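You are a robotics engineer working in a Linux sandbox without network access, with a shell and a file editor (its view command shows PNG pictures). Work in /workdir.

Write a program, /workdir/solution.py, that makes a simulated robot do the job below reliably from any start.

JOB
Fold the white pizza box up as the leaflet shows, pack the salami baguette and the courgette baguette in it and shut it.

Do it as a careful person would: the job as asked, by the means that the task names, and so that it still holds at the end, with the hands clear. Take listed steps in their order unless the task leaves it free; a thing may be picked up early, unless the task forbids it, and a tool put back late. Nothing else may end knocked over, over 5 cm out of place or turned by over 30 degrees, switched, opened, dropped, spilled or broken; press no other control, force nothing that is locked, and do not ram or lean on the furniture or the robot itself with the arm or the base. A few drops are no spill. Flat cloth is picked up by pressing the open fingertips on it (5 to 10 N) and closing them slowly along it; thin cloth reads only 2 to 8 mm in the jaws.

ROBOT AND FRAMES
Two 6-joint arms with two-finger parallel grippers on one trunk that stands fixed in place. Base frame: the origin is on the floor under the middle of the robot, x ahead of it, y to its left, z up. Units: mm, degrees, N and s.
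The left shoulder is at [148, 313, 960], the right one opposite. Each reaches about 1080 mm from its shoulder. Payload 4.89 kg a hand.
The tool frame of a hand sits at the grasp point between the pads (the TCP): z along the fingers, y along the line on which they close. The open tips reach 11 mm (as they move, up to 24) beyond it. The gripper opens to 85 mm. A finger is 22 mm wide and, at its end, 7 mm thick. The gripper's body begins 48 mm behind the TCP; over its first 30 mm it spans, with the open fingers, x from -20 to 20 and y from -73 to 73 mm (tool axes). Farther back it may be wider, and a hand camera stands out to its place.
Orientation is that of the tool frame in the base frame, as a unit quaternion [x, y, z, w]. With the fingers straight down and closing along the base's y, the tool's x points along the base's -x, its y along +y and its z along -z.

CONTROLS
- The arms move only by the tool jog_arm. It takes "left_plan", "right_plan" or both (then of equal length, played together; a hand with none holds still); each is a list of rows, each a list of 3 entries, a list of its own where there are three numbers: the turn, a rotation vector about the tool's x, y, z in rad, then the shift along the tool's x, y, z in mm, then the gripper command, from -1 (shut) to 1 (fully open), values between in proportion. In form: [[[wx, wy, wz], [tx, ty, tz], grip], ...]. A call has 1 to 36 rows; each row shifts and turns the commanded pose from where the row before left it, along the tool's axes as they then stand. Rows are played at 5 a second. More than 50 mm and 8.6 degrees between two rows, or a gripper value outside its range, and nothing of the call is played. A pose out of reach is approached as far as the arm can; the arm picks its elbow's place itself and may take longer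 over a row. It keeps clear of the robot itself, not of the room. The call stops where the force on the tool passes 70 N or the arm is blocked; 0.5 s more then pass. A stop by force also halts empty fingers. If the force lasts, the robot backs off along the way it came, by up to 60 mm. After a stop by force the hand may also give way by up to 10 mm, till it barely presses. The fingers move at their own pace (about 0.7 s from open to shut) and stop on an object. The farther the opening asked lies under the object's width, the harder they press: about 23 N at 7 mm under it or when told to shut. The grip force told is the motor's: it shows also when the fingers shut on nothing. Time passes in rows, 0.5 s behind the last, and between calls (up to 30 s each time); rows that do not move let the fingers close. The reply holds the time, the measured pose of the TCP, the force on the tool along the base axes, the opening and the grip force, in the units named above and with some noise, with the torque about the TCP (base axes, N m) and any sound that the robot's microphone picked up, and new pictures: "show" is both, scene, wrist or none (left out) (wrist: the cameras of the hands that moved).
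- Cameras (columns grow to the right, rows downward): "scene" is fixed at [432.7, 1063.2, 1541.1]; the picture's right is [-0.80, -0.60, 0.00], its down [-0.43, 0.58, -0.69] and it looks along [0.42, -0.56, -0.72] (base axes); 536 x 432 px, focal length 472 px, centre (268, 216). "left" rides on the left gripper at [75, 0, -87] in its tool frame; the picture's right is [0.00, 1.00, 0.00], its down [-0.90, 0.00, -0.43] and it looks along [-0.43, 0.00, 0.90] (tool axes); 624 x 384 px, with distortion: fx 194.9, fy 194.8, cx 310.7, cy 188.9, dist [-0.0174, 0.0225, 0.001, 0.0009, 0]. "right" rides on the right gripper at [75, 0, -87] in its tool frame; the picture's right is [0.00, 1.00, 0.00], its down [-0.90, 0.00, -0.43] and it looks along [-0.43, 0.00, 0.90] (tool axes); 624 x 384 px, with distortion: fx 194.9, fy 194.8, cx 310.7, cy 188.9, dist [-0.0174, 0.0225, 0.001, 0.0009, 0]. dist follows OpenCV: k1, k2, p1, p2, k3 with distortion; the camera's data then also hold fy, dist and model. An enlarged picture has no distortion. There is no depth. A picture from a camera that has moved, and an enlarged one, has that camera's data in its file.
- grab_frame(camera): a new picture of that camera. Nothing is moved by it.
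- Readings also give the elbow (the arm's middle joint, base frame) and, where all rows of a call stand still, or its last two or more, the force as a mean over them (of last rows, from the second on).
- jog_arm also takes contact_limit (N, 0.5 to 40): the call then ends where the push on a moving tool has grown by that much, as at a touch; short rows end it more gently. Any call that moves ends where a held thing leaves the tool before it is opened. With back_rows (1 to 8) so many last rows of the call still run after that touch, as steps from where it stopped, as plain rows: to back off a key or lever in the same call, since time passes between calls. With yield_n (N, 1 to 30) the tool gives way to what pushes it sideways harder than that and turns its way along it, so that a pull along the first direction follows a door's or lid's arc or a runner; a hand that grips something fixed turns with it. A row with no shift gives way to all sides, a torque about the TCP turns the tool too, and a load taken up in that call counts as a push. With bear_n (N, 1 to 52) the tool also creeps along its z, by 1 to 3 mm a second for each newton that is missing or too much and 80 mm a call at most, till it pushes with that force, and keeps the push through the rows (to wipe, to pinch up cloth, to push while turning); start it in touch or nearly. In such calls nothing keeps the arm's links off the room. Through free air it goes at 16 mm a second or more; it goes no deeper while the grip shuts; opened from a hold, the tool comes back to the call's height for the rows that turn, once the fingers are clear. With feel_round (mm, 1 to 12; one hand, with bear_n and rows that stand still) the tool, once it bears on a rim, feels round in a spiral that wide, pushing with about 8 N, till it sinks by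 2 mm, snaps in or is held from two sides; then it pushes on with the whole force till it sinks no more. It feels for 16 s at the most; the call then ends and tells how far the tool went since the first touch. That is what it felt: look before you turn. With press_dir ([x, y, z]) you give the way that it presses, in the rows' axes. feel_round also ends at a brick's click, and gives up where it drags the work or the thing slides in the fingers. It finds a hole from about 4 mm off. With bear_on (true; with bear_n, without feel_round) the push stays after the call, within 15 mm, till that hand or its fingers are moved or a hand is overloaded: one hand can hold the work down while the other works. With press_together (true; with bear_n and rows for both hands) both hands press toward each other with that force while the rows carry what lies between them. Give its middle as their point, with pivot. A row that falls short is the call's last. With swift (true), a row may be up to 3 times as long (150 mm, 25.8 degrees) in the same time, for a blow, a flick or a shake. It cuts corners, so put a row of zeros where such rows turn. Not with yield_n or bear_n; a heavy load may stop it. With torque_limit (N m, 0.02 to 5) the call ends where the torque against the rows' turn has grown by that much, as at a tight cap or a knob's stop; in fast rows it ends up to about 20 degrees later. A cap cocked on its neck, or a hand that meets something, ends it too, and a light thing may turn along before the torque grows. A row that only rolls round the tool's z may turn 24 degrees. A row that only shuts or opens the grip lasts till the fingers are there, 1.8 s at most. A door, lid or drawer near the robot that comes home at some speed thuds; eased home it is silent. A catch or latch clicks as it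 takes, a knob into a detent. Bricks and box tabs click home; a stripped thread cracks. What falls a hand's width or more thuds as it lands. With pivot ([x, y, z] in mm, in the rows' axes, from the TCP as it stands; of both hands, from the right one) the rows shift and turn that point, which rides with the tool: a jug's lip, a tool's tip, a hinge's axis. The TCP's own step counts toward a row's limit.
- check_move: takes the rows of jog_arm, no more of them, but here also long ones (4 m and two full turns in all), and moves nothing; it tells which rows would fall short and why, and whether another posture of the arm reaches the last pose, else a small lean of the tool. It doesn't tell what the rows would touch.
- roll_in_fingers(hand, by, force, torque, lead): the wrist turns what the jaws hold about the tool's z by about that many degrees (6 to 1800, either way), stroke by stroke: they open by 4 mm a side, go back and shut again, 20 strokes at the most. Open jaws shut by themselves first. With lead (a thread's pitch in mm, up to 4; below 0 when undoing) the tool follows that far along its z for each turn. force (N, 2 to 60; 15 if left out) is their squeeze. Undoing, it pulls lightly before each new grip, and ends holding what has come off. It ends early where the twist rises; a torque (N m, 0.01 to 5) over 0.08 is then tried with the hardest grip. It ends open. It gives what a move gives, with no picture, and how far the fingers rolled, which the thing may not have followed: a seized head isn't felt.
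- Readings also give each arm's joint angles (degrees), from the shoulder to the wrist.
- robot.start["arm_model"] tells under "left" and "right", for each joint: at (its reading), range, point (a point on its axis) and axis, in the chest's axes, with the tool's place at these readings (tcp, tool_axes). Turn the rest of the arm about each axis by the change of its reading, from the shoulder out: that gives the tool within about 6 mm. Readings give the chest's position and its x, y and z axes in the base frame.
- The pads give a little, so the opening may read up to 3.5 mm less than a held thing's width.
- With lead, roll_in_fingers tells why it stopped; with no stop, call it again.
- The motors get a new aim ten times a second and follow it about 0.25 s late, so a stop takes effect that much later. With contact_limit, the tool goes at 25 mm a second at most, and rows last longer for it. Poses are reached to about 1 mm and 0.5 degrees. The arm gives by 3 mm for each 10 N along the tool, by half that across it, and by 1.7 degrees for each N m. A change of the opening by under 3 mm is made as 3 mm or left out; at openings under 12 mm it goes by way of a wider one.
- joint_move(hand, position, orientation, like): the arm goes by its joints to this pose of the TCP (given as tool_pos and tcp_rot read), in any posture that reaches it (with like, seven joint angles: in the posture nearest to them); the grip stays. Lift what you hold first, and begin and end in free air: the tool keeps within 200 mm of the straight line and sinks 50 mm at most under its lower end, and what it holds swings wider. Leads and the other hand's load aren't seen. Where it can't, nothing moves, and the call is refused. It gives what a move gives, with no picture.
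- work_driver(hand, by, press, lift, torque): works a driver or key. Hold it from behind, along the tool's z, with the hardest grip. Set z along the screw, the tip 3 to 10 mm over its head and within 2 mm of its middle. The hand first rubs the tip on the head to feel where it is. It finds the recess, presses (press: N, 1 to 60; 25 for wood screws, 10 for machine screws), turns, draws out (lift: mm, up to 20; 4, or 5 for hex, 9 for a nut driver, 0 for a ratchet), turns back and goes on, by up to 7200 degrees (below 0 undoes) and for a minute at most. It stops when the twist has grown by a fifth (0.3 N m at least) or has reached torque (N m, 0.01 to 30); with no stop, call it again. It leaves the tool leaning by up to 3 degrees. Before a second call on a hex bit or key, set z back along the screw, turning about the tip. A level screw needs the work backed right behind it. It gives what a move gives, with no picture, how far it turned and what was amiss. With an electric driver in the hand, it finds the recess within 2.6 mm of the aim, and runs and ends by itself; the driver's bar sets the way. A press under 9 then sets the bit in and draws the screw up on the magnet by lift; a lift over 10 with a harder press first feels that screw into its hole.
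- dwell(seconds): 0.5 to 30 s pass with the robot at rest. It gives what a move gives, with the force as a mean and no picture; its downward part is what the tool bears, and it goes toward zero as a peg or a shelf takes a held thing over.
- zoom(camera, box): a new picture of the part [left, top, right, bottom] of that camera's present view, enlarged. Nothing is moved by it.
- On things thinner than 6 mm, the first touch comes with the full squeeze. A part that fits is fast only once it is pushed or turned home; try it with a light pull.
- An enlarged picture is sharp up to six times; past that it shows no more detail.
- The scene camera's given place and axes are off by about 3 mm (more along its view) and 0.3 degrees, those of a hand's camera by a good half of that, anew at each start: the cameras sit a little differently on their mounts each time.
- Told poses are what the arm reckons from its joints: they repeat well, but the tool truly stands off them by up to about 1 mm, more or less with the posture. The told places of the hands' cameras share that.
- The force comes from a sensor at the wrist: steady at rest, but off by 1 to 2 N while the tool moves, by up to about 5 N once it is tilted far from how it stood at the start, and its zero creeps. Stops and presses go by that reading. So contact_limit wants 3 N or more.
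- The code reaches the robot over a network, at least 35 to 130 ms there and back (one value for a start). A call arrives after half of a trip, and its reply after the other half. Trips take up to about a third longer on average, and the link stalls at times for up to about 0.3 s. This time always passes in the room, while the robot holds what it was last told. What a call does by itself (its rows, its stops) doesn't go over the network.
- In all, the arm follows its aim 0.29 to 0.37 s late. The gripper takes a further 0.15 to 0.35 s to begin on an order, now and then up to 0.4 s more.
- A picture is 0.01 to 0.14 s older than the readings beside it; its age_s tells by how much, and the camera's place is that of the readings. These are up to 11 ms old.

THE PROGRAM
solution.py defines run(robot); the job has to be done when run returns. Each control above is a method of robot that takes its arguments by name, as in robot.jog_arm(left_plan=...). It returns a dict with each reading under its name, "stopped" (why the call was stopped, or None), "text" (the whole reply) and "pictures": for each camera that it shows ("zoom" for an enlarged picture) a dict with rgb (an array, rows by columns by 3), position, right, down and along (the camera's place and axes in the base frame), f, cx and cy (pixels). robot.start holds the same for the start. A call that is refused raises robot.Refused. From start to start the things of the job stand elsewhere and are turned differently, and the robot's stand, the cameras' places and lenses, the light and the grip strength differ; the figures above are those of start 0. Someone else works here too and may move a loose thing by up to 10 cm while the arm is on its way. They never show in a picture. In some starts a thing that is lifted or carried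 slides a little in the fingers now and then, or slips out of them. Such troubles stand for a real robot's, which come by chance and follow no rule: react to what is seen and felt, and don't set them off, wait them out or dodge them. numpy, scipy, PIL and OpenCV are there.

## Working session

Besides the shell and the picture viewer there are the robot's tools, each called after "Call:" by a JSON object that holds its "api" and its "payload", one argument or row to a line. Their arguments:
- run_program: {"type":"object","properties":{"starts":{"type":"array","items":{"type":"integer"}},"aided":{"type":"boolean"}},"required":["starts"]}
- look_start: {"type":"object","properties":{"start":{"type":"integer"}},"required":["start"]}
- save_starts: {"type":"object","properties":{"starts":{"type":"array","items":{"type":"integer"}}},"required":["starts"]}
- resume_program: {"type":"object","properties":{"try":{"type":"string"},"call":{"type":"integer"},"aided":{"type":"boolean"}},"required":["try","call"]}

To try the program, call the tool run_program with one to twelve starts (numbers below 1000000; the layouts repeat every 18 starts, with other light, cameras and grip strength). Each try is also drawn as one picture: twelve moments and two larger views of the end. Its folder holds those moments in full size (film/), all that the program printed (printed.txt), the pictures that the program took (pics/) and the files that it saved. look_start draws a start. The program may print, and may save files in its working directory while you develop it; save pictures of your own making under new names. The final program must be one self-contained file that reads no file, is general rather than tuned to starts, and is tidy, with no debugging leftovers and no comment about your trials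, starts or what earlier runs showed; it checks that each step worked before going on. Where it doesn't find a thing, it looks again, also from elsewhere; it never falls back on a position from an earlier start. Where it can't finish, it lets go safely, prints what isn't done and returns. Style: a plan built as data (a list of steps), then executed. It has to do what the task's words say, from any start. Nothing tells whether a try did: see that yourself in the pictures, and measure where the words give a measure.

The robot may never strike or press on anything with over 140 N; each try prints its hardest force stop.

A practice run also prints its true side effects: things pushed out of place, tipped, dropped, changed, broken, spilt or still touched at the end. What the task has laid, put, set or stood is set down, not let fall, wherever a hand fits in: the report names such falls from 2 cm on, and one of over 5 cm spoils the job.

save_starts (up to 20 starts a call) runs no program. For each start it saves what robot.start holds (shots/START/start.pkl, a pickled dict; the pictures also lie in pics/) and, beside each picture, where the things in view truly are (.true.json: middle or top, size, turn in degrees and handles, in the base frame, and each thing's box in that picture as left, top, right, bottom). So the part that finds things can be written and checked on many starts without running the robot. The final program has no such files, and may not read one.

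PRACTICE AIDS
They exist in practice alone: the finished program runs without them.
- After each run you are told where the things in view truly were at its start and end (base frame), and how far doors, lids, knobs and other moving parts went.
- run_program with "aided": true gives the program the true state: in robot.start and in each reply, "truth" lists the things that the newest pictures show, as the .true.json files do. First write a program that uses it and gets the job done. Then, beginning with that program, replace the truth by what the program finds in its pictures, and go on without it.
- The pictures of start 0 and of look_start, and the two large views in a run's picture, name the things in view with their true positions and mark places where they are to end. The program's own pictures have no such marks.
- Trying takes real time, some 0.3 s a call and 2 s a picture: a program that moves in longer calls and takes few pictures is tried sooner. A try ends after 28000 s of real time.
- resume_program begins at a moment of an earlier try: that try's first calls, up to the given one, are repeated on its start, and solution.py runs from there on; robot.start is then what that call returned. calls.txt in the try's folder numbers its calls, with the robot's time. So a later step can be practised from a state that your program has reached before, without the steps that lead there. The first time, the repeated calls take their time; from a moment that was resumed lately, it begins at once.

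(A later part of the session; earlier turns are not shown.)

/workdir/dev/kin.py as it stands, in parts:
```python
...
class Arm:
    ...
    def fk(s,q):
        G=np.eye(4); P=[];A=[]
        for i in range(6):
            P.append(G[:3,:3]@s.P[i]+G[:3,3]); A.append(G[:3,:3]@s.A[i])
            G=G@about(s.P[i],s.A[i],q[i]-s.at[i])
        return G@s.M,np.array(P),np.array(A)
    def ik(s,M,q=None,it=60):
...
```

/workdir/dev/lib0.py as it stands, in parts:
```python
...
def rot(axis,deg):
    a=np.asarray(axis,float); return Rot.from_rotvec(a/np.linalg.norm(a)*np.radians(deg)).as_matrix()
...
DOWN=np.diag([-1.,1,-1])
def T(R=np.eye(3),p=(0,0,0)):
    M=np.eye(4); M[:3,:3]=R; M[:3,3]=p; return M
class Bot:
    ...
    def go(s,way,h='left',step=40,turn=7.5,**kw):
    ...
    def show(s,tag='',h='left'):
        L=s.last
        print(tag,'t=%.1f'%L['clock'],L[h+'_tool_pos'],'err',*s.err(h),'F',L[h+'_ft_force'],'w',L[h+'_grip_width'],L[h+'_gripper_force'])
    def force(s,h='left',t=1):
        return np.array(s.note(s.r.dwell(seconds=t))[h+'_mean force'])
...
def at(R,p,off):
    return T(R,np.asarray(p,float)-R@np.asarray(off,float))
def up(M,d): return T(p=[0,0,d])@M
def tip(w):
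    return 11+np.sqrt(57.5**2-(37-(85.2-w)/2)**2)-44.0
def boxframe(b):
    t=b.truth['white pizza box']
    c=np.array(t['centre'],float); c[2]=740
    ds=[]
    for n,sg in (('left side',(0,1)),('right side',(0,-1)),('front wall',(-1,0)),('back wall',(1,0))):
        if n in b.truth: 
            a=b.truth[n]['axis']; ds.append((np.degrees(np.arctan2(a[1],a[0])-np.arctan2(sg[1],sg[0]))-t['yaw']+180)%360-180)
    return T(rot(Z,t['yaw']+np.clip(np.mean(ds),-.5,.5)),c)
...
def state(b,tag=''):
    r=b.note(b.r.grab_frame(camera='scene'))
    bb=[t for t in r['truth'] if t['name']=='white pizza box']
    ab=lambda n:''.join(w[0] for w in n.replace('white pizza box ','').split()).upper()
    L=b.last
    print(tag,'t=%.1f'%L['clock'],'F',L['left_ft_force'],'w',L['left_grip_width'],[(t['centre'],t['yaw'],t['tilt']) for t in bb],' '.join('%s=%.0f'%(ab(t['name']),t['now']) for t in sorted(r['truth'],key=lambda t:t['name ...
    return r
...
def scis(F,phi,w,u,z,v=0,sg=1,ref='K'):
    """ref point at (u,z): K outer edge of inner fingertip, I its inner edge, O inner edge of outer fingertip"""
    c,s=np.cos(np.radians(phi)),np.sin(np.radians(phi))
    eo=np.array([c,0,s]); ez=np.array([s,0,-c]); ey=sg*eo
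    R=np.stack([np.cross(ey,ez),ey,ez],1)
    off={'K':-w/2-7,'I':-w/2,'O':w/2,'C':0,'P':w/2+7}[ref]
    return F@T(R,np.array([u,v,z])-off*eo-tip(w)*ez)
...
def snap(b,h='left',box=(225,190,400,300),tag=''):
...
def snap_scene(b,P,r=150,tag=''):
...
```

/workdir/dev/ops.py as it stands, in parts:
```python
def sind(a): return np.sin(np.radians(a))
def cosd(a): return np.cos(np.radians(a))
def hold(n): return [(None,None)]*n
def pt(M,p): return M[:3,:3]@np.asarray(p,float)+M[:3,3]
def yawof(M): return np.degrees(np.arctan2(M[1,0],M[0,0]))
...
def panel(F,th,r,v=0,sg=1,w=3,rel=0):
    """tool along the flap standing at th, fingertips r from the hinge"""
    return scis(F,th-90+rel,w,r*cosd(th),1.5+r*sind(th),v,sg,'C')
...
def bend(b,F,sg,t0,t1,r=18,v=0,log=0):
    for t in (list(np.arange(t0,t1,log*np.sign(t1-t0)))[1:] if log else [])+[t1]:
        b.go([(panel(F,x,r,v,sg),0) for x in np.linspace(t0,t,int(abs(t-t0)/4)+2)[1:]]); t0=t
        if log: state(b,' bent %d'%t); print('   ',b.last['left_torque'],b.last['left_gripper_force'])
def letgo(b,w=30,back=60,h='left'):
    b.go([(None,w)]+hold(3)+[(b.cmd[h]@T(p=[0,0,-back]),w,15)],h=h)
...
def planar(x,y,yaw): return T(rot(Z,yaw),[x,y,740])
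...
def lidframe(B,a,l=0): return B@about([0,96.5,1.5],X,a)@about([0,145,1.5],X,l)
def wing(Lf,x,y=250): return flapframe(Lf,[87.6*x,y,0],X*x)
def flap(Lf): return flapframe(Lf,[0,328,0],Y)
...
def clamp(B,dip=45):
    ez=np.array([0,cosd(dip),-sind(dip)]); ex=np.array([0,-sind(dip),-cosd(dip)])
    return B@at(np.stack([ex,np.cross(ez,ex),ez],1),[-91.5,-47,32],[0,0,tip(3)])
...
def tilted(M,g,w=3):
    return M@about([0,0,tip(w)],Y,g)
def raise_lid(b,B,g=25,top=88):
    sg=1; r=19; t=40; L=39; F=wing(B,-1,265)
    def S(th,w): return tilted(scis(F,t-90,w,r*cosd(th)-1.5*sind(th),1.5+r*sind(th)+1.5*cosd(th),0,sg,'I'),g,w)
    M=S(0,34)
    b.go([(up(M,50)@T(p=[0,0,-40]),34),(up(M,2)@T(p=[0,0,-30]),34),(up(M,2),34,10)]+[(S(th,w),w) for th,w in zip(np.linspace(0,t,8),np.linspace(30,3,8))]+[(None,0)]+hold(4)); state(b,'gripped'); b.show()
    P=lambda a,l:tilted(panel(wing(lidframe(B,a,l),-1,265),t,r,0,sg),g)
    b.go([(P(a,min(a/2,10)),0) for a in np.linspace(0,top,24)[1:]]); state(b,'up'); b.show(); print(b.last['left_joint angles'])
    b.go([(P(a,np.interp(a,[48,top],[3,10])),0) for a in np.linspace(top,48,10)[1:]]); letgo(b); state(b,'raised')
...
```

```bash
cd /workdir; cat >> dev/kin.py <<'EOF'
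exec(open('/workdir/dev/ops.py').read())
L,R=Arm('left'),Arm('right')
def caps(arm,q):
    M,P,A=arm.fk(q); z=M[:3,2]; t=M[:3,3]; c=t-242*z
    a5=(c-P[4]); a5/=np.linalg.norm(a5); a4=P[4]-P[3]; a4/=np.linalg.norm(a4)
    return [('upper',P[1],P[2]+(P[1]-P[0]),55),('fore',P[2],P[3],45),('w1',P[3]-40*a4,P[4],45),('w2',P[4]-50*a5,c,45),('w3',c-50*z,t-130*z,42),('body',t-130*z,t-75*z,40),('cam',pt(M,[76,-8,-102]),pt(M,[76,8,-102]),20)]
def pts(cs): return [(n,np.linspace(a,b,12),r) for n,a,b,r in cs]
def gap(c1,c2):
    return min((np.linalg.norm(p[:,None]-q[None],axis=2).min()-r-s,n,m) for n,p,r in pts(c1) for m,q,s in pts(c2))
def follow(arm,Ms,q=None):
    """IK along poses, from fingers-down home"""
    q=arm.at.copy() if q is None else q; out=[]
    cur=arm.fk(q)[0]
    for M in Ms:
        rv=Rot.from_matrix(cur[:3,:3].T@M[:3,:3]).as_rotvec(); n=int(np.degrees(np.linalg.norm(rv))/20)+1
        for i in range(1,n+1):
            q,e=arm.ik(T(cur[:3,:3]@Rot.from_rotvec(rv*i/n).as_matrix(),cur[:3,3]+(M[:3,3]-cur[:3,3])*i/n),q)
        cur=M; out.append((q.copy(),e))
    return out
def report(tag,arm,Ms,other=None,q=None):
    o=follow(arm,Ms,q); Q=np.array([a for a,_ in o]); e=max(b for _,b in o)
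    low=min((min(a[2],b[2])-r-740,n) for q in Q for n,a,b,r in caps(arm,q)[1:5])
    far=max((max(a[0],b[0])+r,n) for q in Q for n,a,b,r in caps(arm,q)[1:])
    s='%s err %.1f elbow %d..%d J4 %d..%d J5 %d..%d J6 %d..%d low %d %s xmax %d'%(tag,e,Q[:,2].min(),Q[:,2].max(),Q[:,3].min(),Q[:,3].max(),Q[:,4].min(),Q[:,4].max(),Q[:,5].min(),Q[:,5].max(),*low,far[0])
    if other is not None: s+=' gap %d %s/%s'%min(gap(caps(arm,q),other) for q in Q)
    print(s); return Q
EOF
cat > /tmp/k1.py <<'EOF'
exec(open('/workdir/dev/kin.py').read())
for cx,cy,yaw in ((642,500,0),(642,450,0),(660,450,0),(660,450,10),(690,450,15),(690,450,25),(660,450,-15)):
    B=planar(cx,cy,yaw); qr=follow(R,[clamp(B)])[0]; cr=caps(R,qr[0]); print('box',cx,cy,yaw,'right',np.round(qr[0]),round(qr[1],1))
    for t in (50,60):
        for y in (215,260):
            Ms=[panel(wing(lidframe(B,a),1,y),th,24,0,-1,w=w) for a,th,w in ((30,t,30),(15,t,30),(15,t,3),(15,90,3),(15,120,3),(15,152,3))]
            report('  far t%d y%d'%(t,y),L,Ms,cr)
    for a in (22,5):
        Ms=[panel(flap(lidframe(B,aa)),th,26,0,1) for aa,th in ((15,45),(a,90),(a,120),(a,136),(a,153))]
        report('  flap a%d'%a,L,Ms,cr)
EOF
python3 /tmp/k1.py
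```

```text
box 642 500 0 right [ 45.  72.  46. 154.  60. -35.] 0.0
  far t50 y215 err 0.0 elbow 23..115 J4 62..226 J5 55..125 J6 51..92 low -6 w2 xmax 990 gap 127 upper/w2
  far t50 y260 err 0.0 elbow 13..112 J4 56..221 J5 52..126 J6 48..90 low 7 w2 xmax 990 gap 119 upper/w3
  far t60 y215 err 0.0 elbow 47..115 J4 83..226 J5 55..125 J6 51..85 low -6 w2 xmax 941 gap 134 w2/body
  far t60 y260 err 0.0 elbow 42..112 J4 81..221 J5 52..126 J6 48..82 low 7 w2 xmax 941 gap 170 w2/body
  flap a22 err 0.0 elbow 59..104 J4 85..233 J5 72..156 J6 -78..-39 low -77 w2 xmax 687 gap 29 w2/body
  flap a5 err 0.0 elbow 59..102 J4 85..206 J5 72..146 J6 -56..-40 low -24 w2 xmax 686 gap 65 w2/body
box 642 450 0 right [ 43.  66.  59. 160.  59. -37.] 0.0
  far t50 y215 err 0.0 elbow 30..119 J4 63..231 J5 58..123 J6 54..95 low -8 w2 xmax 990 gap 142 w2/body
  far t50 y260 err 0.0 elbow 24..116 J4 61..226 J5 55..125 J6 51..93 low 5 w2 xmax 990 gap 161 upper/w3
  far t60 y215 err 0.0 elbow 50..119 J4 84..231 J5 58..123 J6 54..89 low -8 w2 xmax 941 gap 142 w2/body
  far t60 y260 err 0.0 elbow 47..116 J4 82..226 J5 55..125 J6 51..86 low 5 w2 xmax 941 gap 177 w2/body
  flap a22 err 0.0 elbow 68..106 J4 90..232 J5 71..161 J6 -75..-35 low -75 w2 xmax 687 gap 34 w2/body
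  flap a5 err 0.0 elbow 68..105 J4 90..202 J5 71..149 J6 -54..-35 low -14 w2 xmax 687 gap 64 w2/body
box 660 450 0 right [ 42.  68.  56. 157.  58. -38.] 0.0
  far t50 y215 err 0.0 elbow 18..116 J4 57..229 J5 60..123 J6 55..96 low -8 w2 xmax 1008 gap 140 upper/w2
  far t50 y260 err 0.0 elbow 3..114 J4 50..224 J5 56..124 J6 52..93 low 4 w2 xmax 1008 gap 123 upper/w3
  far t60 y215 err 0.0 elbow 44..116 J4 81..229 J5 60..123 J6 55..89 low -8 w2 xmax 959 gap 144 w2/body
  far t60 y260 err 0.0 elbow 40..114 J4 79..224 J5 56..124 J6 52..86 low 4 w2 xmax 959 gap 179 w2/body
  flap a22 err 0.0 elbow 65..103 J4 89..229 J5 71..161 J6 -74..-34 low -75 w2 xmax 704 gap 35 w2/body
  flap a5 err 0.0 elbow 65..102 J4 89..199 J5 71..150 J6 -53..-34 low -13 w2 xmax 705 gap 64 w2/body
box 660 450 10 right [ 39.  68.  53. 147.  52. -52.] 0.0
  far t50 y215 err 0.0 elbow 29..122 J4 57..237 J5 69..119 J6 62..102 low -12 w2 xmax 991 gap 163 w2/body
  far t50 y260 err 0.0 elbow 26..121 J4 56..233 J5 65..120 J6 59..100 low 0 w2 xmax 984 gap 197 w2/body
  far t60 y215 err 0.0 elbow 50..122 J4 78..237 J5 69..120 J6 62..97 low -12 w2 xmax 946 gap 163 w2/body
  far t60 y260 err 0.0 elbow 48..121 J4 77..233 J5 65..121 J6 59..94 low 0 w2 xmax 939 gap 197 w2/body
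  flap a22 err 4.6 elbow 80..107 J4 98..215 J5 68..170 J6 -57..-21 low -56 w2 xmax 706 gap 45 w3/body
  flap a5 err 0.0 elbow 80..106 J4 98..185 J5 68..155 J6 -48..-23 low 21 w2 xmax 700 gap 69 w2/body
box 690 450 15 right [ 37.  72.  43. 135.  49. -60.] 0.0
  far t50 y215 err 0.0 elbow 10..120 J4 46..237 J5 76..116 J6 66..105 low -13 w2 xmax 1009 gap 173 upper/w3
  far t50 y260 err 0.0 elbow 9..119 J4 45..234 J5 72..118 J6 63..103 low -1 w2 xmax 999 gap 190 upper/w3
  far t60 y215 err 0.0 elbow 41..120 J4 71..237 J5 76..118 J6 66..101 low -13 w2 xmax 967 gap 177 w2/body
  far t60 y260 err 0.0 elbow 41..119 J4 71..234 J5 72..119 J6 63..98 low -1 w2 xmax 957 gap 211 w2/body
  flap a22 err 25.7 elbow 84..103 J4 101..176 J5 67..170 J6 -43..-9 low 18 w2 xmax 738 gap 44 w3/body
  flap a5 err 0.0 elbow 84..103 J4 101..168 J5 67..157 J6 -43..-13 low 47 w3 xmax 729 gap 79 w2/body
box 690 450 25 right [ 35.  76.  32. 118.  46. -76.] 0.0
  far t50 y215 err 0.0 elbow 26..124 J4 51..242 J5 88..111 J6 72..111 low -14 w2 xmax 980 gap 180 cam/body
  far t50 y260 err 0.0 elbow 28..125 J4 52..241 J5 82..113 J6 69..109 low -2 w2 xmax 963 gap 222 cam/body
  far t60 y215 err 0.0 elbow 47..124 J4 71..242 J5 88..114 J6 72..108 low -14 w2 xmax 943 gap 180 cam/body
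  far t60 y260 err 0.0 elbow 48..125 J4 71..241 J5 82..115 J6 69..105 low -2 w2 xmax 926 gap 222 cam/body
  flap a22 err 2.4 elbow 94..106 J4 83..136 J5 65..170 J6 -37..58 low 61 w3 xmax 744 gap 45 w3/body
  flap a5 err 0.0 elbow 98..109 J4 110..147 J5 65..157 J6 -37..12 low 47 w3 xmax 727 gap 81 w3/body
box 660 450 -15 right [ 46.  68.  56. 166.  70. -21.] 0.0
  far t50 y215 err 53.9 elbow 2..107 J4 50..215 J5 48..129 J6 43..85 low 0 w2 xmax 1032 gap 25 upper/w3
  far t50 y260 err 241.5 elbow 2..103 J4 34..209 J5 46..130 J6 41..83 low -62 w3 xmax 1025 gap -6 upper/body
  far t60 y215 err 0.0 elbow 38..107 J4 83..215 J5 48..127 J6 43..77 low 0 w2 xmax 985 gap 119 w2/body
  far t60 y260 err 0.0 elbow 30..103 J4 79..209 J5 46..128 J6 41..74 low 13 w2 xmax 997 gap 114 upper/w2
  flap a22 err 0.0 elbow 35..97 J4 72..233 J5 74..147 J6 -82..-47 low -79 w2 xmax 829 gap 27 w2/body
  flap a5 err 0.0 elbow 35..95 J4 72..210 J5 74..139 J6 -62..-48 low -36 w2 xmax 829 gap 58 w2/body
```

```bash
cd /workdir; cat >> dev/ops.py <<'EOF'
def shift(b,B0,B1,h='right'):
    G=np.linalg.inv(B0)@b.cmd[h]; y0,y1=yawof(B0),yawof(B1)
    n=int(max(abs(y1-y0)/2,np.linalg.norm(B1[:3,3]-B0[:3,3])/10))+1
    b.go([(planar(*(B0[:2,3]+(B1[:2,3]-B0[:2,3])*i/n),y0+(y1-y0)*i/n)@G,None) for i in range(1,n+1)],h=h); return B1
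def catch(b,Ff,sg,L,r,t=45,a0=35,a1=15):
    def S(F,th,w): return scis(F,t-90,w,r*cosd(th)-1.5*sind(th),1.5+r*sind(th)+1.5*cosd(th),0,sg,'I')
    w=(L+8-r)/sind(t); R=S(Ff(a1),0,w)[:3,:3]
    Q=lambda a:at(R,pt(Ff(a),[r,0,3]),[0,-sg*w/2,tip(w)])
    b.go([(up(Q(a0),20),w)]+[(Q(a),w) for a in np.linspace(a0,a1,7)]); state(b,' down'); b.show(); snap(b,tag='down')
    F=Ff(a1)
    b.go([(S(F,th,x),x) for th,x in zip(np.linspace(0,t,8),np.linspace((L-r)*sind(t)+3,3,8))]+[(None,0)]+hold(4)); state(b,' gripped'); b.show(); snap(b,tag='grip')
def overbend(b,Ff,sg,r,t,top,wait,a1,a2):
    b.go([(panel(Ff(a),th,r,0,sg),0) for th,a in zip(np.linspace(t,top,28),np.interp(np.arange(28),[0,14],[a1,a2]))]); b.force(t=wait); state(b,' top'); b.show(); print(b.last['left_torque'],b.last['left_joint angles']); snap(b,tag='top')
    bend(b,Ff(a2),sg,top,94,r=r)
EOF
cat > dev/e24.py <<'EOF'
def run(robot):
    b=Bot(robot); b.grip['right']=0; state(b,'start')
    b.go([(up(b.cmd['left'],80),None)])
    B=boxframe(b); C=clamp(B)
    b.go([(T(p=[-60,200,0])@b.cmd['left'],None)])
    b.go([(up(C,60)@T(p=[0,0,-40]),30),(up(C,30),30),(C,30,10),(C,0)]+hold(4),h='right'); b.show('clamp','right'); state(b,'clamped')
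    B=shift(b,B,planar(690,460,0))
    raise_lid(b,B)
    Ff=lambda a:wing(lidframe(B,a),-1,260)
    catch(b,Ff,1,39,25); overbend(b,Ff,1,25,45,160,12,15,20); letgo(b,w=20); state(b,'near done')
    B=shift(b,B,planar(670,450,10))
    b.go([(up(b.cmd['left'],40),None)])
    Ff=lambda a:wing(lidframe(B,a),1,260)
    catch(b,Ff,-1,39,25,t=55); overbend(b,Ff,-1,25,55,156,12,15,20); letgo(b,w=20); state(b,'far done')
    b.go([(up(b.cmd['left'],60),None)])
    Ff=lambda a:flap(lidframe(B,a))
    catch(b,Ff,1,42,28,t=50,a1=14)
    b.go([(None,30)]+hold(3)+[(up(b.cmd['right'],40),30,10),(up(b.cmd['right'],80)@T(p=[0,0,-150]),30)],h='right')
    B=shift(b,B,planar(715,470,20),'left'); state(b,'turned')
    overbend(b,Ff,1,28,50,160,12,14,0)
    b.go([(panel(Ff(a),94,28,0,1),0) for a in np.linspace(0,20,6)]); letgo(b,w=20); state(b,'flap done')
    snap_scene(b,B[:3,3],300)
EOF
cat dev/lib0.py dev/ops.py dev/e24.py > solution.py
```

```text
(no output)
```

Call:
{"api": "resume_program", "payload": {
  "try": "030_start15",
  "call": 194,
  "aided": true
}}

```text
start 15: the program ran to its end; ended at 678 s after 60 calls; force stops 0; side effects: none; picture: runs/032_start15/film.png
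truly, at the start (base frame, mm): white pizza box middle [757.0, 511.0, 741.0], turned -10.0 degrees; salami baguette middle [891.0, 214.0, 763.0], turned 115.0 degrees; white pizza box inside top [757.0, 513.0, 743.0], turned -10.0 degrees; courgette baguette middle [804.0, 182.0, 763.0], turned 107.0 degrees; white pizza box left side middle [643.0, 531.0, 741.0], turned to 0.0 degrees (shut 90.0, open 0.0); white pizza box left front ear middle [622.0, 411.0, 741.0], turned to -0.0 degrees (shut 90.0, open 0.0); white pizza box left back ear middle [664.0, 650.0, 741.0], turned to 0.0 degrees (shut 90.0, open 0.0); white pizza box front wall middle [736.0, 392.0, 741.0], turned to -0.0 degrees (shut 90.0, open 0.0); white pizza box back wall middle [778.0, 630.0, 741.0], turned to -0.0 degrees (shut 90.0, open 0.0); white pizza box wall top middle [731.0, 365.0, 741.0], turned to -0.0 degrees (shut 90.0, open 0.0); white pizza box left lid wing middle [694.0, 766.0, 741.0], turned to 0.0 degrees (shut 90.0, open 0.0); white pizza box inner wall middle [727.0, 339.0, 741.0], turned to 0.0 degrees (shut 90.0, open 0.0); white pizza box lid middle [798.0, 744.0, 741.0], turned to 0.0 degrees (shut 90.0, open 0.0)
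truly, at the end (base frame, mm): white pizza box middle [671.0, 450.0, 741.0], turned 10.0 degrees; salami baguette middle [891.0, 214.0, 763.0], turned 115.0 degrees; white pizza box inside top [670.0, 452.0, 743.0], turned 10.0 degrees; courgette baguette middle [804.0, 182.0, 763.0], turned 107.0 degrees; white pizza box lid middle [630.0, 682.0, 754.0], turned to -1.9 degrees (shut 90.0, open 0.0); white pizza box lid flap middle [611.0, 791.0, 764.0], turned to 0.4 degrees (shut 90.0, open 0.0); white pizza box left lid wing middle [541.0, 668.0, 773.0], turned to 81.2 degrees (shut 90.0, open 0.0); white pizza box right lid wing middle [733.0, 704.0, 755.0], turned to 0.1 degrees (shut 90.0, open 0.0); white pizza box wall top middle [687.0, 358.0, 790.0], turned to 89.1 degrees (shut 90.0, open 0.0); white pizza box back wall middle [650.0, 569.0, 744.0], turned to 6.6 degrees (shut 90.0, open 0.0); white pizza box front wall middle [688.0, 355.0, 766.0], turned to 89.4 degrees (shut 90.0, open 0.0); white pizza box inner wall middle [686.0, 362.0, 766.0], turned to 90.1 degrees (shut 90.0, open 0.0); white pizza box right back ear middle [718.0, 553.0, 766.0], turned to 90.3 degrees (shut 90.0, open 0.0); white pizza box left back ear middle [591.0, 531.0, 765.0], turned to 90.4 degrees (shut 90.0, open 0.0); white pizza box left side middle [581.0, 434.0, 766.0], turned to 90.1 degrees (shut 90.0, open 0.0); white pizza box right side middle [761.0, 466.0, 766.0], turned to 89.6 degrees (shut 90.0, open 0.0)
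truly, parts that move: white pizza box left side turns from 90 (shut) to 0 (open) degrees: 0 at the start, 0 to 90.2 on the way, 90.1 at the end; white pizza box left front ear turns from 90 (shut) to 0 (open) degrees: -0 at the start, -0 to -0 on the way, -0 at the end; white pizza box left back ear turns from 90 (shut) to 0 (open) degrees: 0 at the start, 0 to 90.4 on the way, 90.4 at the end; white pizza box front wall turns from 90 (shut) to 0 (open) degrees: -0 at the start, -0 to 89.4 on the way, 89.4 at the end; white pizza box back wall turns from 90 (shut) to 0 (open) degrees: -0 at the start, -0 to 89.2 on the way, 6.6 at the end; white pizza box wall top turns from 90 (shut) to 0 (open) degrees: -0 at the start, -0 to 91.4 on the way, 89.1 at the end; white pizza box left lid wing turns from 90 (shut) to 0 (open) degrees: 0 at the start, 0 to 141.1 on the way, 81.2 at the end; white pizza box inner wall turns from 90 (shut) to 0 (open) degrees: 0 at the start, 0 to 90.1 on the way, 90.1 at the end
565.7 [568.2, 704.8, 818.3] err [0.7, -0.6, 0.8] [0.0, 0.2, 0.5] F [-0.8, 3.3, 0.7] w 4.8 28.7
 top t=585.3 F [-5.0, -2.1, 1.5] w 5.3 [([693.0, 459.0, 745.0], -1.0, 2)] BW=5 FW=89 IW=90 LBE=90 LLW=140 LS=89 L=13 RBE=90 RS=90 WT=89
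 t=585.3 [656.2, 704.0, 815.4] err [7.4, -0.4, 2.1] [3.7, -0.8, 1.5] F [-5.0, -2.1, 1.5] w 5.3 28.6
[-0.71, -1.66, -1.22] [-25.9, 76.6, 0.0, 22.7, 35.4, 122.3, 95.8]
near done t=592.9 F [0.5, 0.3, -0.9] w 20.0 [([690.0, 459.0, 742.0], 0.0, 0)] BW=11 FW=89 IW=90 LBE=90 LLW=81 LS=90 L=-1 RBE=90 RS=90 WT=89
 down t=599.3 F [0.3, 0.5, -0.9] w 26.0 [([671.0, 450.0, 742.0], 10.0, 0)] BW=11 FW=89 IW=90 LBE=90 LLW=81 LS=90 L=-1 RBE=90 RS=90 WT=89
 t=599.3 [764.4, 720.0, 796.0] err [2.7, -1.0, -0.8] [-0.3, 0.1, 0.0] F [0.3, 0.5, -0.9] w 26.0 0.1
 gripped t=603.9 F [1.0, 0.3, -1.8] w 0.0 [([671.0, 450.0, 742.0], 10.0, 0)] BW=11 FW=89 IW=90 LBE=90 LLW=81 LS=90 L=-1 RBE=90 RS=90 WT=89
 t=603.9 [744.6, 709.4, 822.0] err [2.8, -1.0, -0.9] [-0.2, 0.0, 0.0] F [1.0, 0.3, -1.8] w 0.0 31.4
 top t=623.5 F [1.4, 0.7, 0.9] w 0.0 [([671.0, 450.0, 742.0], 10.0, 0)] BW=11 FW=89 IW=90 LBE=90 LLW=81 LS=90 L=-1 RBE=90 RS=90 WT=89
 t=623.5 [672.3, 696.2, 816.7] err [2.7, -0.8, 0.4] [-0.4, 0.2, 0.2] F [1.4, 0.7, 0.9] w 0.0 31.5
[-0.05, 0.15, 0.06] [-44.4, 54.0, 0.0, 119.6, 238.5, 66.4, 57.4]
far done t=631.0 F [0.6, 0.7, -0.5] w 20.0 [([671.0, 450.0, 742.0], 10.0, 0)] BW=11 FW=89 IW=90 LBE=90 LLW=81 LS=90 L=-1 RBE=90 RS=90 WT=89
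 down t=637.2 F [1.8, 1.6, -0.4] w 28.8 [([671.0, 450.0, 742.0], 10.0, 0)] BW=11 FW=89 IW=90 LBE=90 LLW=81 LS=90 L=-1 RBE=90 RS=90 WT=89
 t=637.2 [608.6, 815.3, 820.6] err [3.1, -0.3, -0.3] [0.1, 0.3, -0.1] F [1.8, 1.6, -0.4] w 28.8 0.0
 gripped t=641.6 F [1.9, 2.1, -0.3] w 0.0 [([671.0, 450.0, 742.0], 10.0, 0)] BW=11 FW=89 IW=90 LBE=90 LLW=81 LS=90 L=-1 RBE=90 RS=90 WT=89
 t=641.6 [612.5, 788.3, 844.4] err [2.2, -0.5, -0.2] [-0.1, 0.2, -0.0] F [1.9, 2.1, -0.3] w 0.0 31.7
turned t=648.2 F [2.3, 2.0, 0.0] w 0.0 [([671.0, 450.0, 741.0], 10.0, 0)] BW=11 FW=89 IW=90 LBE=90 LLW=81 LS=90 L=-1 RBE=90 RS=90 WT=89
 top t=667.4 F [-6.7, 7.9, 35.5] w 0.0 [([671.0, 451.0, 753.0], 10.0, 7)] BW=7 FW=89 IW=90 LBE=90 LLW=81 LS=90 RBE=90 RS=90 WT=89
 t=667.4 [622.8, 732.7, 773.7] err [3.2, 0.7, 14.3] [4.1, -0.7, 0.2] F [-6.7, 7.9, 35.5] w 0.0 30.7
[-2.38, -0.47, -0.27] [-21.3, 54.2, 0.0, 97.4, 156.2, 155.8, -5.0]
flap done t=677.4 F [1.1, 0.8, -1.0] w 20.0 [([671.0, 450.0, 741.0], 10.0, 0)] BW=7 FW=89 IW=90 LBE=90 LLW=81 LS=90 L=-2 RBE=90 RS=90 WT=89
```

```bash
cd /workdir; sed -n 6,24p runs/032_start15/printed.txt | cut -c1-200
```

```text
up t=552.5 F [-5.9, 1.1, 4.2] w 7.6 [([696.0, 455.0, 742.0], -3.0, 0)] BW=89 FW=89 IW=88 LBE=90 LLW=25 LS=89 L=9 RBE=90 RS=90 WT=91
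 t=552.5 [570.0, 513.4, 916.3] err [-0.9, -0.5, 1.0] [-0.2, -0.1, 0.2] F [-5.9, 1.1, 4.2] w 7.6 6.7
[-12.6, 37.7, 0.0, 139.0, 244.4, 118.2, 4.3]
raised t=558.3 F [1.4, 1.3, 0.1] w 29.9 [([691.0, 459.0, 742.0], 0.0, 0)] BW=25 FW=89 IW=88 LBE=90 LLW=11 LS=90 L=-1 RBE=90 RS=90 WT=91
 down t=561.5 F [1.1, 1.3, 0.5] w 29.9 [([691.0, 459.0, 742.0], 0.0, 0)] BW=15 FW=89 IW=88 LBE=90 LLW=10 LS=90 L=-3 RBE=90 RS=90 WT=91
 t=561.5 [551.0, 711.6, 791.0] err [1.3, -1.0, 0.2] [-0.1, 0.4, 0.3] F [1.1, 1.3, 0.5] w 29.9 0.2
 gripped t=565.7 F [-0.8, 3.3, 0.7] w 4.8 [([692.0, 458.0, 742.0], -1.0, 0)] BW=19 FW=89 IW=88 LBE=90 LLW=33 LS=90 L=-4 RBE=90 RS=90 WT=91
 t=565.7 [568.2, 704.8, 818.3] err [0.7, -0.6, 0.8] [0.0, 0.2, 0.5] F [-0.8, 3.3, 0.7] w 4.8 28.7
 top t=585.3 F [-5.0, -2.1, 1.5] w 5.3 [([693.0, 459.0, 745.0], -1.0, 2)] BW=5 FW=89 IW=90 LBE=90 LLW=140 LS=89 L=13 RBE=90 RS=90 WT=89
 t=585.3 [656.2, 704.0, 815.4] err [7.4, -0.4, 2.1] [3.7, -0.8, 1.5] F [-5.0, -2.1, 1.5] w 5.3 28.6
[-0.71, -1.66, -1.22] [-25.9, 76.6, 0.0, 22.7, 35.4, 122.3, 95.8]
near done t=592.9 F [0.5, 0.3, -0.9] w 20.0 [([690.0, 459.0, 742.0], 0.0, 0)] BW=11 FW=89 IW=90 LBE=90 LLW=81 LS=90 L=-1 RBE=90 RS=90 WT=89
 down t=599.3 F [0.3, 0.5, -0.9] w 26.0 [([671.0, 450.0, 742.0], 10.0, 0)] BW=11 FW=89 IW=90 LBE=90 LLW=81 LS=90 L=-1 RBE=90 RS=90 WT=89
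 t=599.3 [764.4, 720.0, 796.0] err [2.7, -1.0, -0.8] [-0.3, 0.1, 0.0] F [0.3, 0.5, -0.9] w 26.0 0.1
 gripped t=603.9 F [1.0, 0.3, -1.8] w 0.0 [([671.0, 450.0, 742.0], 10.0, 0)] BW=11 FW=89 IW=90 LBE=90 LLW=81 LS=90 L=-1 RBE=90 RS=90 WT=89
 t=603.9 [744.6, 709.4, 822.0] err [2.8, -1.0, -0.9] [-0.2, 0.0, 0.0] F [1.0, 0.3, -1.8] w 0.0 31.4
 top t=623.5 F [1.4, 0.7, 0.9] w 0.0 [([671.0, 450.0, 742.0], 10.0, 0)] BW=11 FW=89 IW=90 LBE=90 LLW=81 LS=90 L=-1 RBE=90 RS=90 WT=89
 t=623.5 [672.3, 696.2, 816.7] err [2.7, -0.8, 0.4] [-0.4, 0.2, 0.2] F [1.4, 0.7, 0.9] w 0.0 31.5
[-0.05, 0.15, 0.06] [-44.4, 54.0, 0.0, 119.6, 238.5, 66.4, 57.4]
```

```bash
cd /workdir; sed -n 1,8p runs/032_start15/printed.txt | cut -c1-200; grep -h "gripped\|^ *top" runs/0{1,2}*/printed.txt | cut -c1-150 | head -40
```

```text
start t=524.8 F [1.0, 0.6, -1.0] w 30.4 [([672.0, 450.0, 742.0], 0.0, 0)] FW=89 IW=88 LBE=90 LLW=1 LS=90 RBE=90 RS=90 WT=91
clamp t=533.1 [580.4, 385.7, 789.2] err [-0.1, -0.1, -0.0] [-0.0, 0.0, 0.1] F [-1.3, -0.4, 0.1] w 3.2 33.8
clamped t=533.1 F [0.2, 0.5, -0.5] w 30.4 [([673.0, 450.0, 742.0], 0.0, 0)] FW=89 IW=88 LBE=90 LLW=1 LS=90 RBE=90 RS=90 WT=91
gripped t=546.9 F [-0.2, 4.0, -1.0] w 9.7 [([693.0, 456.0, 742.0], -2.0, 0)] BW=2 FW=89 IW=88 LBE=90 LLW=16 LS=90 L=-1 RBE=90 RS=90 WT=91
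 t=546.9 [571.5, 735.1, 768.0] err [0.6, -0.2, 0.1] [-0.1, 0.3, 0.6] F [-0.2, 4.0, -1.0] w 9.7 13.5
up t=552.5 F [-5.9, 1.1, 4.2] w 7.6 [([696.0, 455.0, 742.0], -3.0, 0)] BW=89 FW=89 IW=88 LBE=90 LLW=25 LS=89 L=9 RBE=90 RS=90 WT=91
 t=552.5 [570.0, 513.4, 916.3] err [-0.9, -0.5, 1.0] [-0.2, -0.1, 0.2] F [-5.9, 1.1, 4.2] w 7.6 6.7
[-12.6, 37.7, 0.0, 139.0, 244.4, 118.2, 4.3]
gripped t=16.6 F [1.7, 0.9, 5.0] w 3.2 [([704.0, 521.0, 741.0], -12.0, 0)] LS=38 RS=1
 top t=42.9 F [-0.6, -0.2, 0.0] w 2.8 [([707.0, 521.0, 742.0], -11.0, 0)] LS=120 RS=1
 top t=77.8 F [-0.4, 0.0, -0.3] w 2.8 [([708.0, 521.0, 742.0], -11.0, 0)] LS=120 RS=1
 top t=91.4 F [-0.3, -0.1, 0.7] w 2.8 [([708.0, 521.0, 741.0], -11.0, 0)] LS=120 RS=1
 top t=98.4 F [0.3, 0.5, 1.7] w 2.8 [([708.0, 521.0, 741.0], -11.0, 0)] LS=120 RS=1
 top t=105.4 F [-0.4, 0.1, 4.4] w 2.8 [([709.0, 522.0, 741.0], -10.0, 0)] LS=120 RS=1
 top t=120.7 F [-1.5, -0.1, 2.0] w 2.8 [([710.0, 522.0, 741.0], -11.0, 0)] LS=135 RS=1
 top t=136.1 F [-0.8, -1.5, 5.6] w 3.7 [([711.0, 521.0, 741.0], -11.0, 0)] LBE=-10 LFE=-10 LS=142 RS=1
 top t=211.1 F [-0.7, -0.2, 0.5] w 2.8 [([710.0, 520.0, 741.0], -12.0, 0)] LBE=-2 LFE=-2 LS=136 RS=1
gripped t=239.9 F [1.0, -0.2, -0.1] w 2.8 [([658.0, 526.0, 757.0], -30.0, 10)] BW=3 FW=2 IW=-1 LBE=-1 LFE=-1 LS=78 RS=34
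 top t=264.9 F [0.2, 1.3, 4.7] w 2.8 [([661.0, 525.0, 741.0], -31.0, 0)] LBE=-1 LFE=-1 LS=78 RBE=-2 RFE=-2 RS=136
 top t=292.7 F [0.3, 1.6, -1.1] w 2.8 [([661.0, 524.0, 742.0], -31.0, 0)] FW=1 LBE=-1 LFE=-1 LS=78 RBE=-1 RFE=137 RS=81
 top t=317.4 F [-0.3, 0.3, -0.7] w 2.8 [([660.0, 525.0, 742.0], -30.0, 0)] LBE=-1 LFE=-1 LS=78 RBE=138 RFE=81 RS=80
 top t=342.0 F [1.8, 4.8, 0.4] w 2.8 [([661.0, 523.0, 742.0], -30.0, 0)] BW=-1 FW=1 LBE=138 LFE=-1 LLW=1 LS=78 RBE=82 RFE=81 RS=81
 top t=366.8 F [1.4, 5.3, -0.2] w 2.8 [([660.0, 524.0, 742.0], -30.0, 0)] BW=-1 FW=1 LBE=81 LFE=138 LLW=1 LS=78 RBE=82 RFE=81 RS=81
gripped t=384.2 F [1.0, 1.9, 8.3] w 3.2 [([661.0, 530.0, 742.0], -30.0, 1)] IW=26 LBE=81 LFE=80 LS=77 RBE=82 RFE=81 RS=81 WT=11
 top t=297.4 F [2.3, -2.0, 10.7] w 60.7 [([659.0, 526.0, 741.0], -30.0, 0)] FW=1 IW=-1 LBE=-1 LFE=-1 LS=78 RBE=-25 RFE=-25 RS=146
 top t=324.1 F [-3.1, 0.2, 11.7] w 60.7 [([662.0, 524.0, 742.0], -31.0, 0)] FW=1 LBE=-28 LFE=-28 LLW=1 LS=148 RBE=-11 RFE=-11 RS=87
 top t=341.1 F [-0.6, 2.0, -0.9] w 2.8 [([662.0, 524.0, 742.0], -31.0, 0)] LBE=-13 LFE=-13 LS=88 RBE=-11 RFE=137 RS=88
 top t=360.8 F [1.5, 1.9, -0.3] w 2.8 [([660.0, 525.0, 742.0], -30.0, 0)] LBE=-13 LFE=-13 LS=88 RBE=138 RFE=79 RS=88
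 top t=380.4 F [1.7, 4.0, -0.4] w 2.8 [([661.0, 524.0, 742.0], -30.0, 0)] LBE=138 LFE=-13 LLW=1 LS=88 RBE=79 RFE=79 RS=88
 top t=400.0 F [0.6, 0.5, -0.2] w 0.0 [([664.0, 523.0, 742.0], -32.0, 0)] LBE=79 LFE=-8 LLW=1 LS=88 RBE=79 RFE=78 RS=88
gripped t=22.6 F [3.4, -0.9, 6.2] w 3.1 [([710.0, 494.0, 741.0], -8.0, 0)] LS=38 RS=1
top t=49.2 F [0.1, -0.8, 9.5] w 2.7 [([702.0, 494.0, 741.0], -8.0, 0)] LBE=-2 LFE=-2 LS=136 RS=1
gripped t=15.7 F [0.6, -1.0, 6.9] w 3.2 [([709.0, 495.0, 741.0], -30.0, 0)] LS=37 RS=1
top t=42.5 F [1.9, -1.5, 9.5] w 2.9 [([700.0, 499.0, 742.0], -30.0, 0)] LBE=-3 LFE=-3 LS=136 RS=1
gripped t=18.2 F [2.3, -3.2, 5.1] w 3.2 [([708.0, 569.0, 741.0], 11.0, 0)] LS=38 RS=1
top t=44.8 F [1.6, 2.4, 11.7] w 2.8 [([699.0, 568.0, 741.0], 11.0, 0)] LBE=-2 LFE=-2 LS=136 RS=1
gripped t=19.1 F [-0.6, 1.3, 0.2] w 3.2 [([718.0, 498.0, 741.0], 17.0, 0)] LS=38 RS=1
top t=45.7 F [-0.1, 0.9, 2.5] w 3.2 [([713.0, 497.0, 741.0], 17.0, 0)] LBE=-2 LFE=-2 LS=136 RS=1
 top t=349.8 F [-0.1, 1.0, -0.7] w 2.8 [([661.0, 525.0, 742.0], -30.0, 0)] LBE=-13 LFE=-13 LS=88 RBE=-11 RFE=152 RS=88
 top t=377.0 F [0.3, 0.3, -0.4] w 2.8 [([660.0, 526.0, 742.0], -30.0, 0)] LBE=-13 LFE=-13 LS=88 RBE=152 RFE=90 RS=88
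 top t=404.2 F [1.6, 2.8, -0.2] w 2.8 [([659.0, 525.0, 742.0], -30.0, 0)] FW=1 LBE=152 LFE=-13 LLW=1 LS=88 RBE=90 RFE=90 RS=88
 top t=431.4 F [1.2, 1.5, -0.6] w 2.8 [([659.0, 526.0, 742.0], -30.0, 0)] FW=1 LBE=91 LFE=152 LLW=1 LS=88 RBE=90 RFE=90 RS=88
gripped t=448.1 F [0.0, 0.5, 3.7] w 3.2 [([662.0, 528.0, 742.0], -30.0, 0)] IW=25 LBE=90 LFE=90 LS=88 RBE=90 RFE=90 RS=88 WT=14
top t=459.8 F [1.3, 1.9, 5.9] w 2.8 [([659.0, 525.0, 742.0], -30.0, 0)] IW=128 LBE=90 LFE=90 LS=88 RBE=90 RFE=90 RS=88 WT=7
gripped t=448.0 F [0.5, 1.3, 3.4] w 3.2 [([661.0, 528.0, 742.0], -30.0, 0)] IW=24 LBE=90 LFE=90 LS=88 RBE=90 RFE=90 RS=88 WT=14
top t=455.8 F [1.9, 0.6, 5.0] w 2.8 [([661.0, 527.0, 742.0], -30.0, 0)] IW=82 LBE=90 LFE=90 LS=88 RBE=90 RFE=90 RS=88 WT=10
gripped t=448.1 F [0.5, 1.6, 3.4] w 3.2 [([661.0, 528.0, 742.0], -30.0, 0)] IW=24 LBE=90 LFE=90 LS=88 RBE=90 RFE=90 RS=88 WT=14
top t=455.8 F [-0.3, -0.1, 5.7] w 2.8 [([661.0, 527.0, 742.0], -30.0, 0)] IW=82 LBE=90 LFE=90 LS=88 RBE=90 RFE=90 RS=88 WT=10
```

View /workdir/runs/032_start15/shots.png

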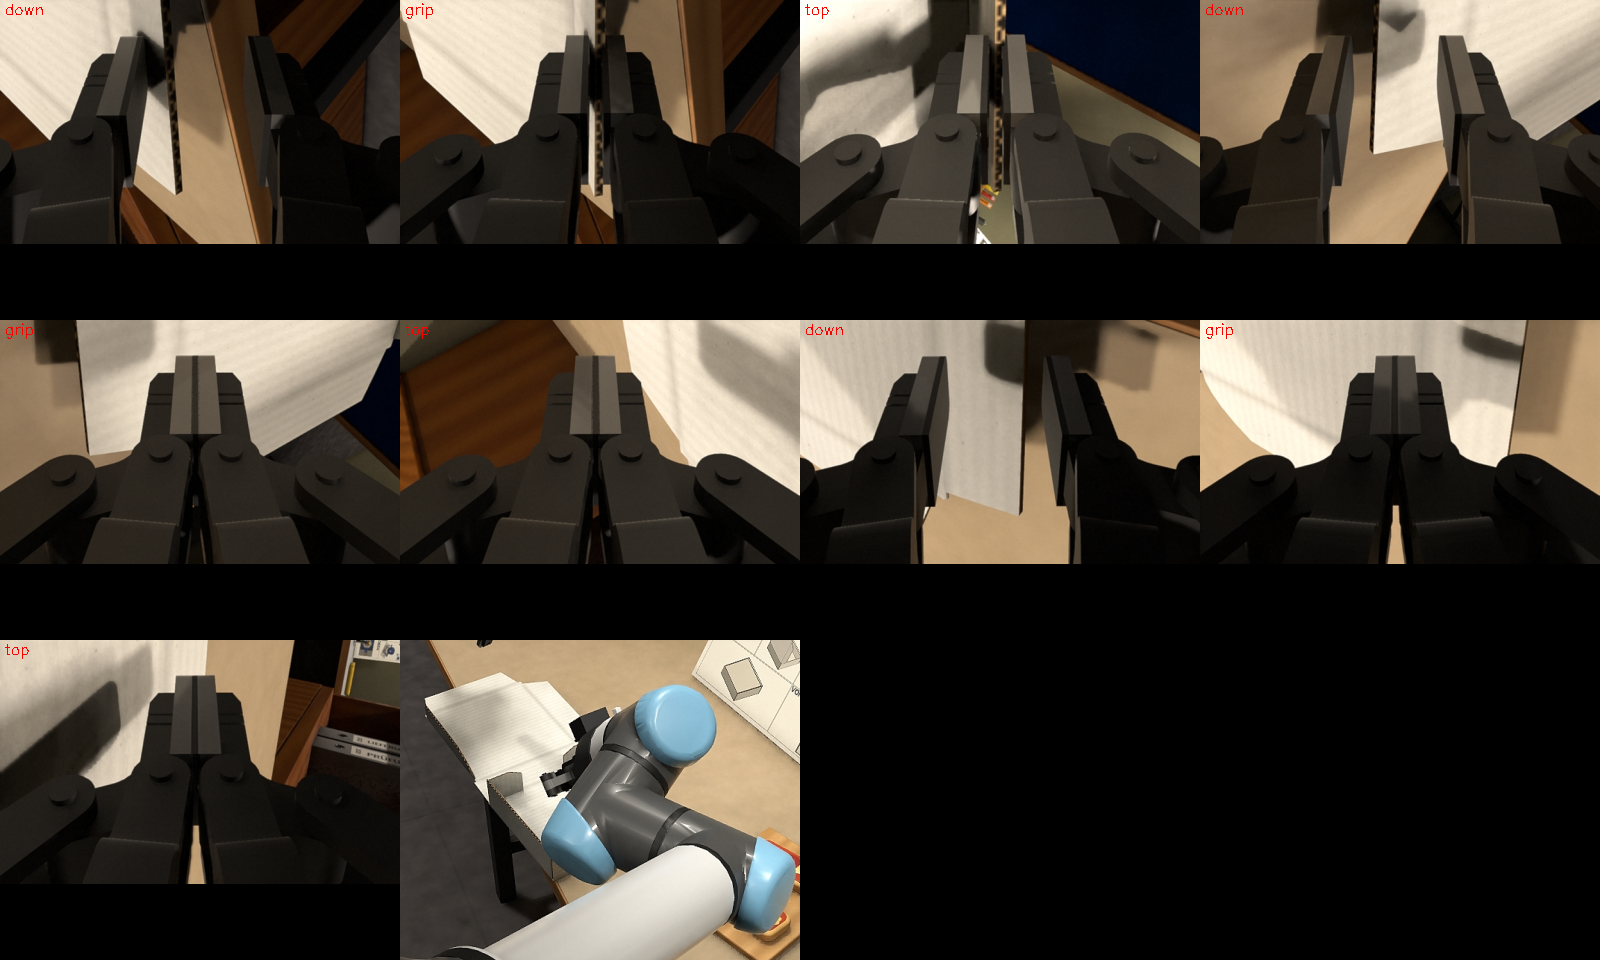

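```bash
cd /workdir; cat >> dev/ops.py <<'EOF'
def catch(b,Ff,sg,L,r,t=45,a0=35,a1=15,g=0):
    def S(F,th,w): return tilted(scis(F,t-90,w,r*cosd(th)-1.5*sind(th),1.5+r*sind(th)+1.5*cosd(th),0,sg,'I'),g,w)
    w=(L+8-r)/sind(t); R=S(Ff(a1),0,w)[:3,:3]
    Q=lambda a:at(R,pt(Ff(a),[r,0,3]),[0,-sg*w/2,tip(w)])
    b.go([(up(Q(a0),20),w)]+[(Q(a),w) for a in np.linspace(a0,a1,7)]); state(b,' down'); b.show()
    F=Ff(a1)
    b.go([(S(F,t/3,2*w/3),0),(S(F,t,3),0)]+hold(5)); state(b,' gripped'); b.show()
def raise_lid(b,B,g=25,top=88):
    sg=1; r=17; t=40
    catch(b,lambda a:wing(lidframe(B,a),-1,265),sg,39,r,t=t,a0=10,a1=0.7,g=g)
    P=lambda a,l:tilted(panel(wing(lidframe(B,a,l),-1,265),t,r,0,sg),g)
    b.go([(P(a,min(a/2,10)),0) for a in np.linspace(0,top,24)[1:]]); b.force(t=2); state(b,'up'); b.show()
    b.go([(P(a,np.interp(a,[40,top],[0,10])),0) for a in np.linspace(top,40,10)[1:]]); letgo(b); state(b,'raised')
def press_over(b,Ff,L,th0,top,wait,az,a0=30):
    R=rot(Z,az)@DOWN
    P=lambda a,th,d:up(at(R,pt(Ff(a),[L*cosd(th),0,1.5+L*sind(th)+1.5*abs(cosd(th))]),[0,0,tip(0)]),-d)
    b.go([(P(a0,th0,-25),0)]+[(P(a,th0,0),0) for a in np.linspace(a0,0,8)]+[(P(0,th0,2),0)]); state(b,' on'); b.show()
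    b.go([(P(0,th,2),0) for th in np.linspace(th0,top,16)[1:]]); b.force(t=wait); state(b,' top'); b.show()
    b.go([(P(0,th,1),0) for th in np.linspace(top,.6*top,10)[1:]]+[(P(a,.6*top,0),0) for a in np.linspace(0,a0,6)]+[(P(a0,.6*top,-30),0)]); state(b,'pressed')
EOF
cat > dev/e25.py <<'EOF'
def run(robot):
    b=Bot(robot); b.grip['right']=0; state(b,'start')
    b.go([(up(b.cmd['left'],80),None)])
    B=boxframe(b); C=clamp(B)
    b.go([(T(p=[-60,200,0])@b.cmd['left'],None)])
    b.go([(up(C,60)@T(p=[0,0,-40]),30),(up(C,30),30),(C,30,10),(C,0)]+hold(4),h='right'); b.show('clamp','right'); state(b,'clamped')
    B=shift(b,B,planar(680,460,0))
    raise_lid(b,B)
    Ff=lambda a:wing(lidframe(B,a),-1,260)
    catch(b,Ff,1,39,19,a1=14); overbend(b,Ff,1,19,45,143,6,14,25); letgo(b,w=20); state(b,'near done')
    B=shift(b,B,planar(670,450,10))
    b.go([(up(b.cmd['left'],40),None)])
    Ff=lambda a:wing(lidframe(B,a),1,275)
    catch(b,Ff,-1,39,19,t=55,a1=12); overbend(b,Ff,-1,19,55,143,6,12,25); letgo(b,w=20); state(b,'far done')
    b.go([(up(b.cmd['left'],60),None)])
    Ff=lambda a:flap(lidframe(B,a))
    catch(b,Ff,1,42,20,t=50,a1=10)
    b.go([(None,30)]+hold(3)+[(up(b.cmd['right'],40),30,10),(up(b.cmd['right'],80)@T(p=[0,0,-150]),30)],h='right')
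    B=shift(b,B,planar(715,470,15),'left'); state(b,'turned')
    overbend(b,Ff,1,20,50,143,6,10,2)
    B=shift(b,B,planar(715,470,0),'left'); state(b,'turned')
    b.go([(panel(Ff(a),86,20,0,1),0) for a in np.linspace(2,20,6)]); letgo(b,w=20); state(b,'flap done')
    snap_scene(b,B[:3,3],300)
    B=boxframe(b)
    press_over(b,lambda a:flap(lidframe(B,a)),42,85,166,10,90)
    B=boxframe(b)
    press_over(b,lambda a:wing(lidframe(B,a),-1,260),39,85,155,10,0)
    B=boxframe(b)
    press_over(b,lambda a:wing(lidframe(B,a),1,260),39,85,155,10,0)
    snap_scene(b,B[:3,3],300)
EOF
cat dev/lib0.py dev/ops.py dev/e25.py > solution.py
```

```text
(no output)
```

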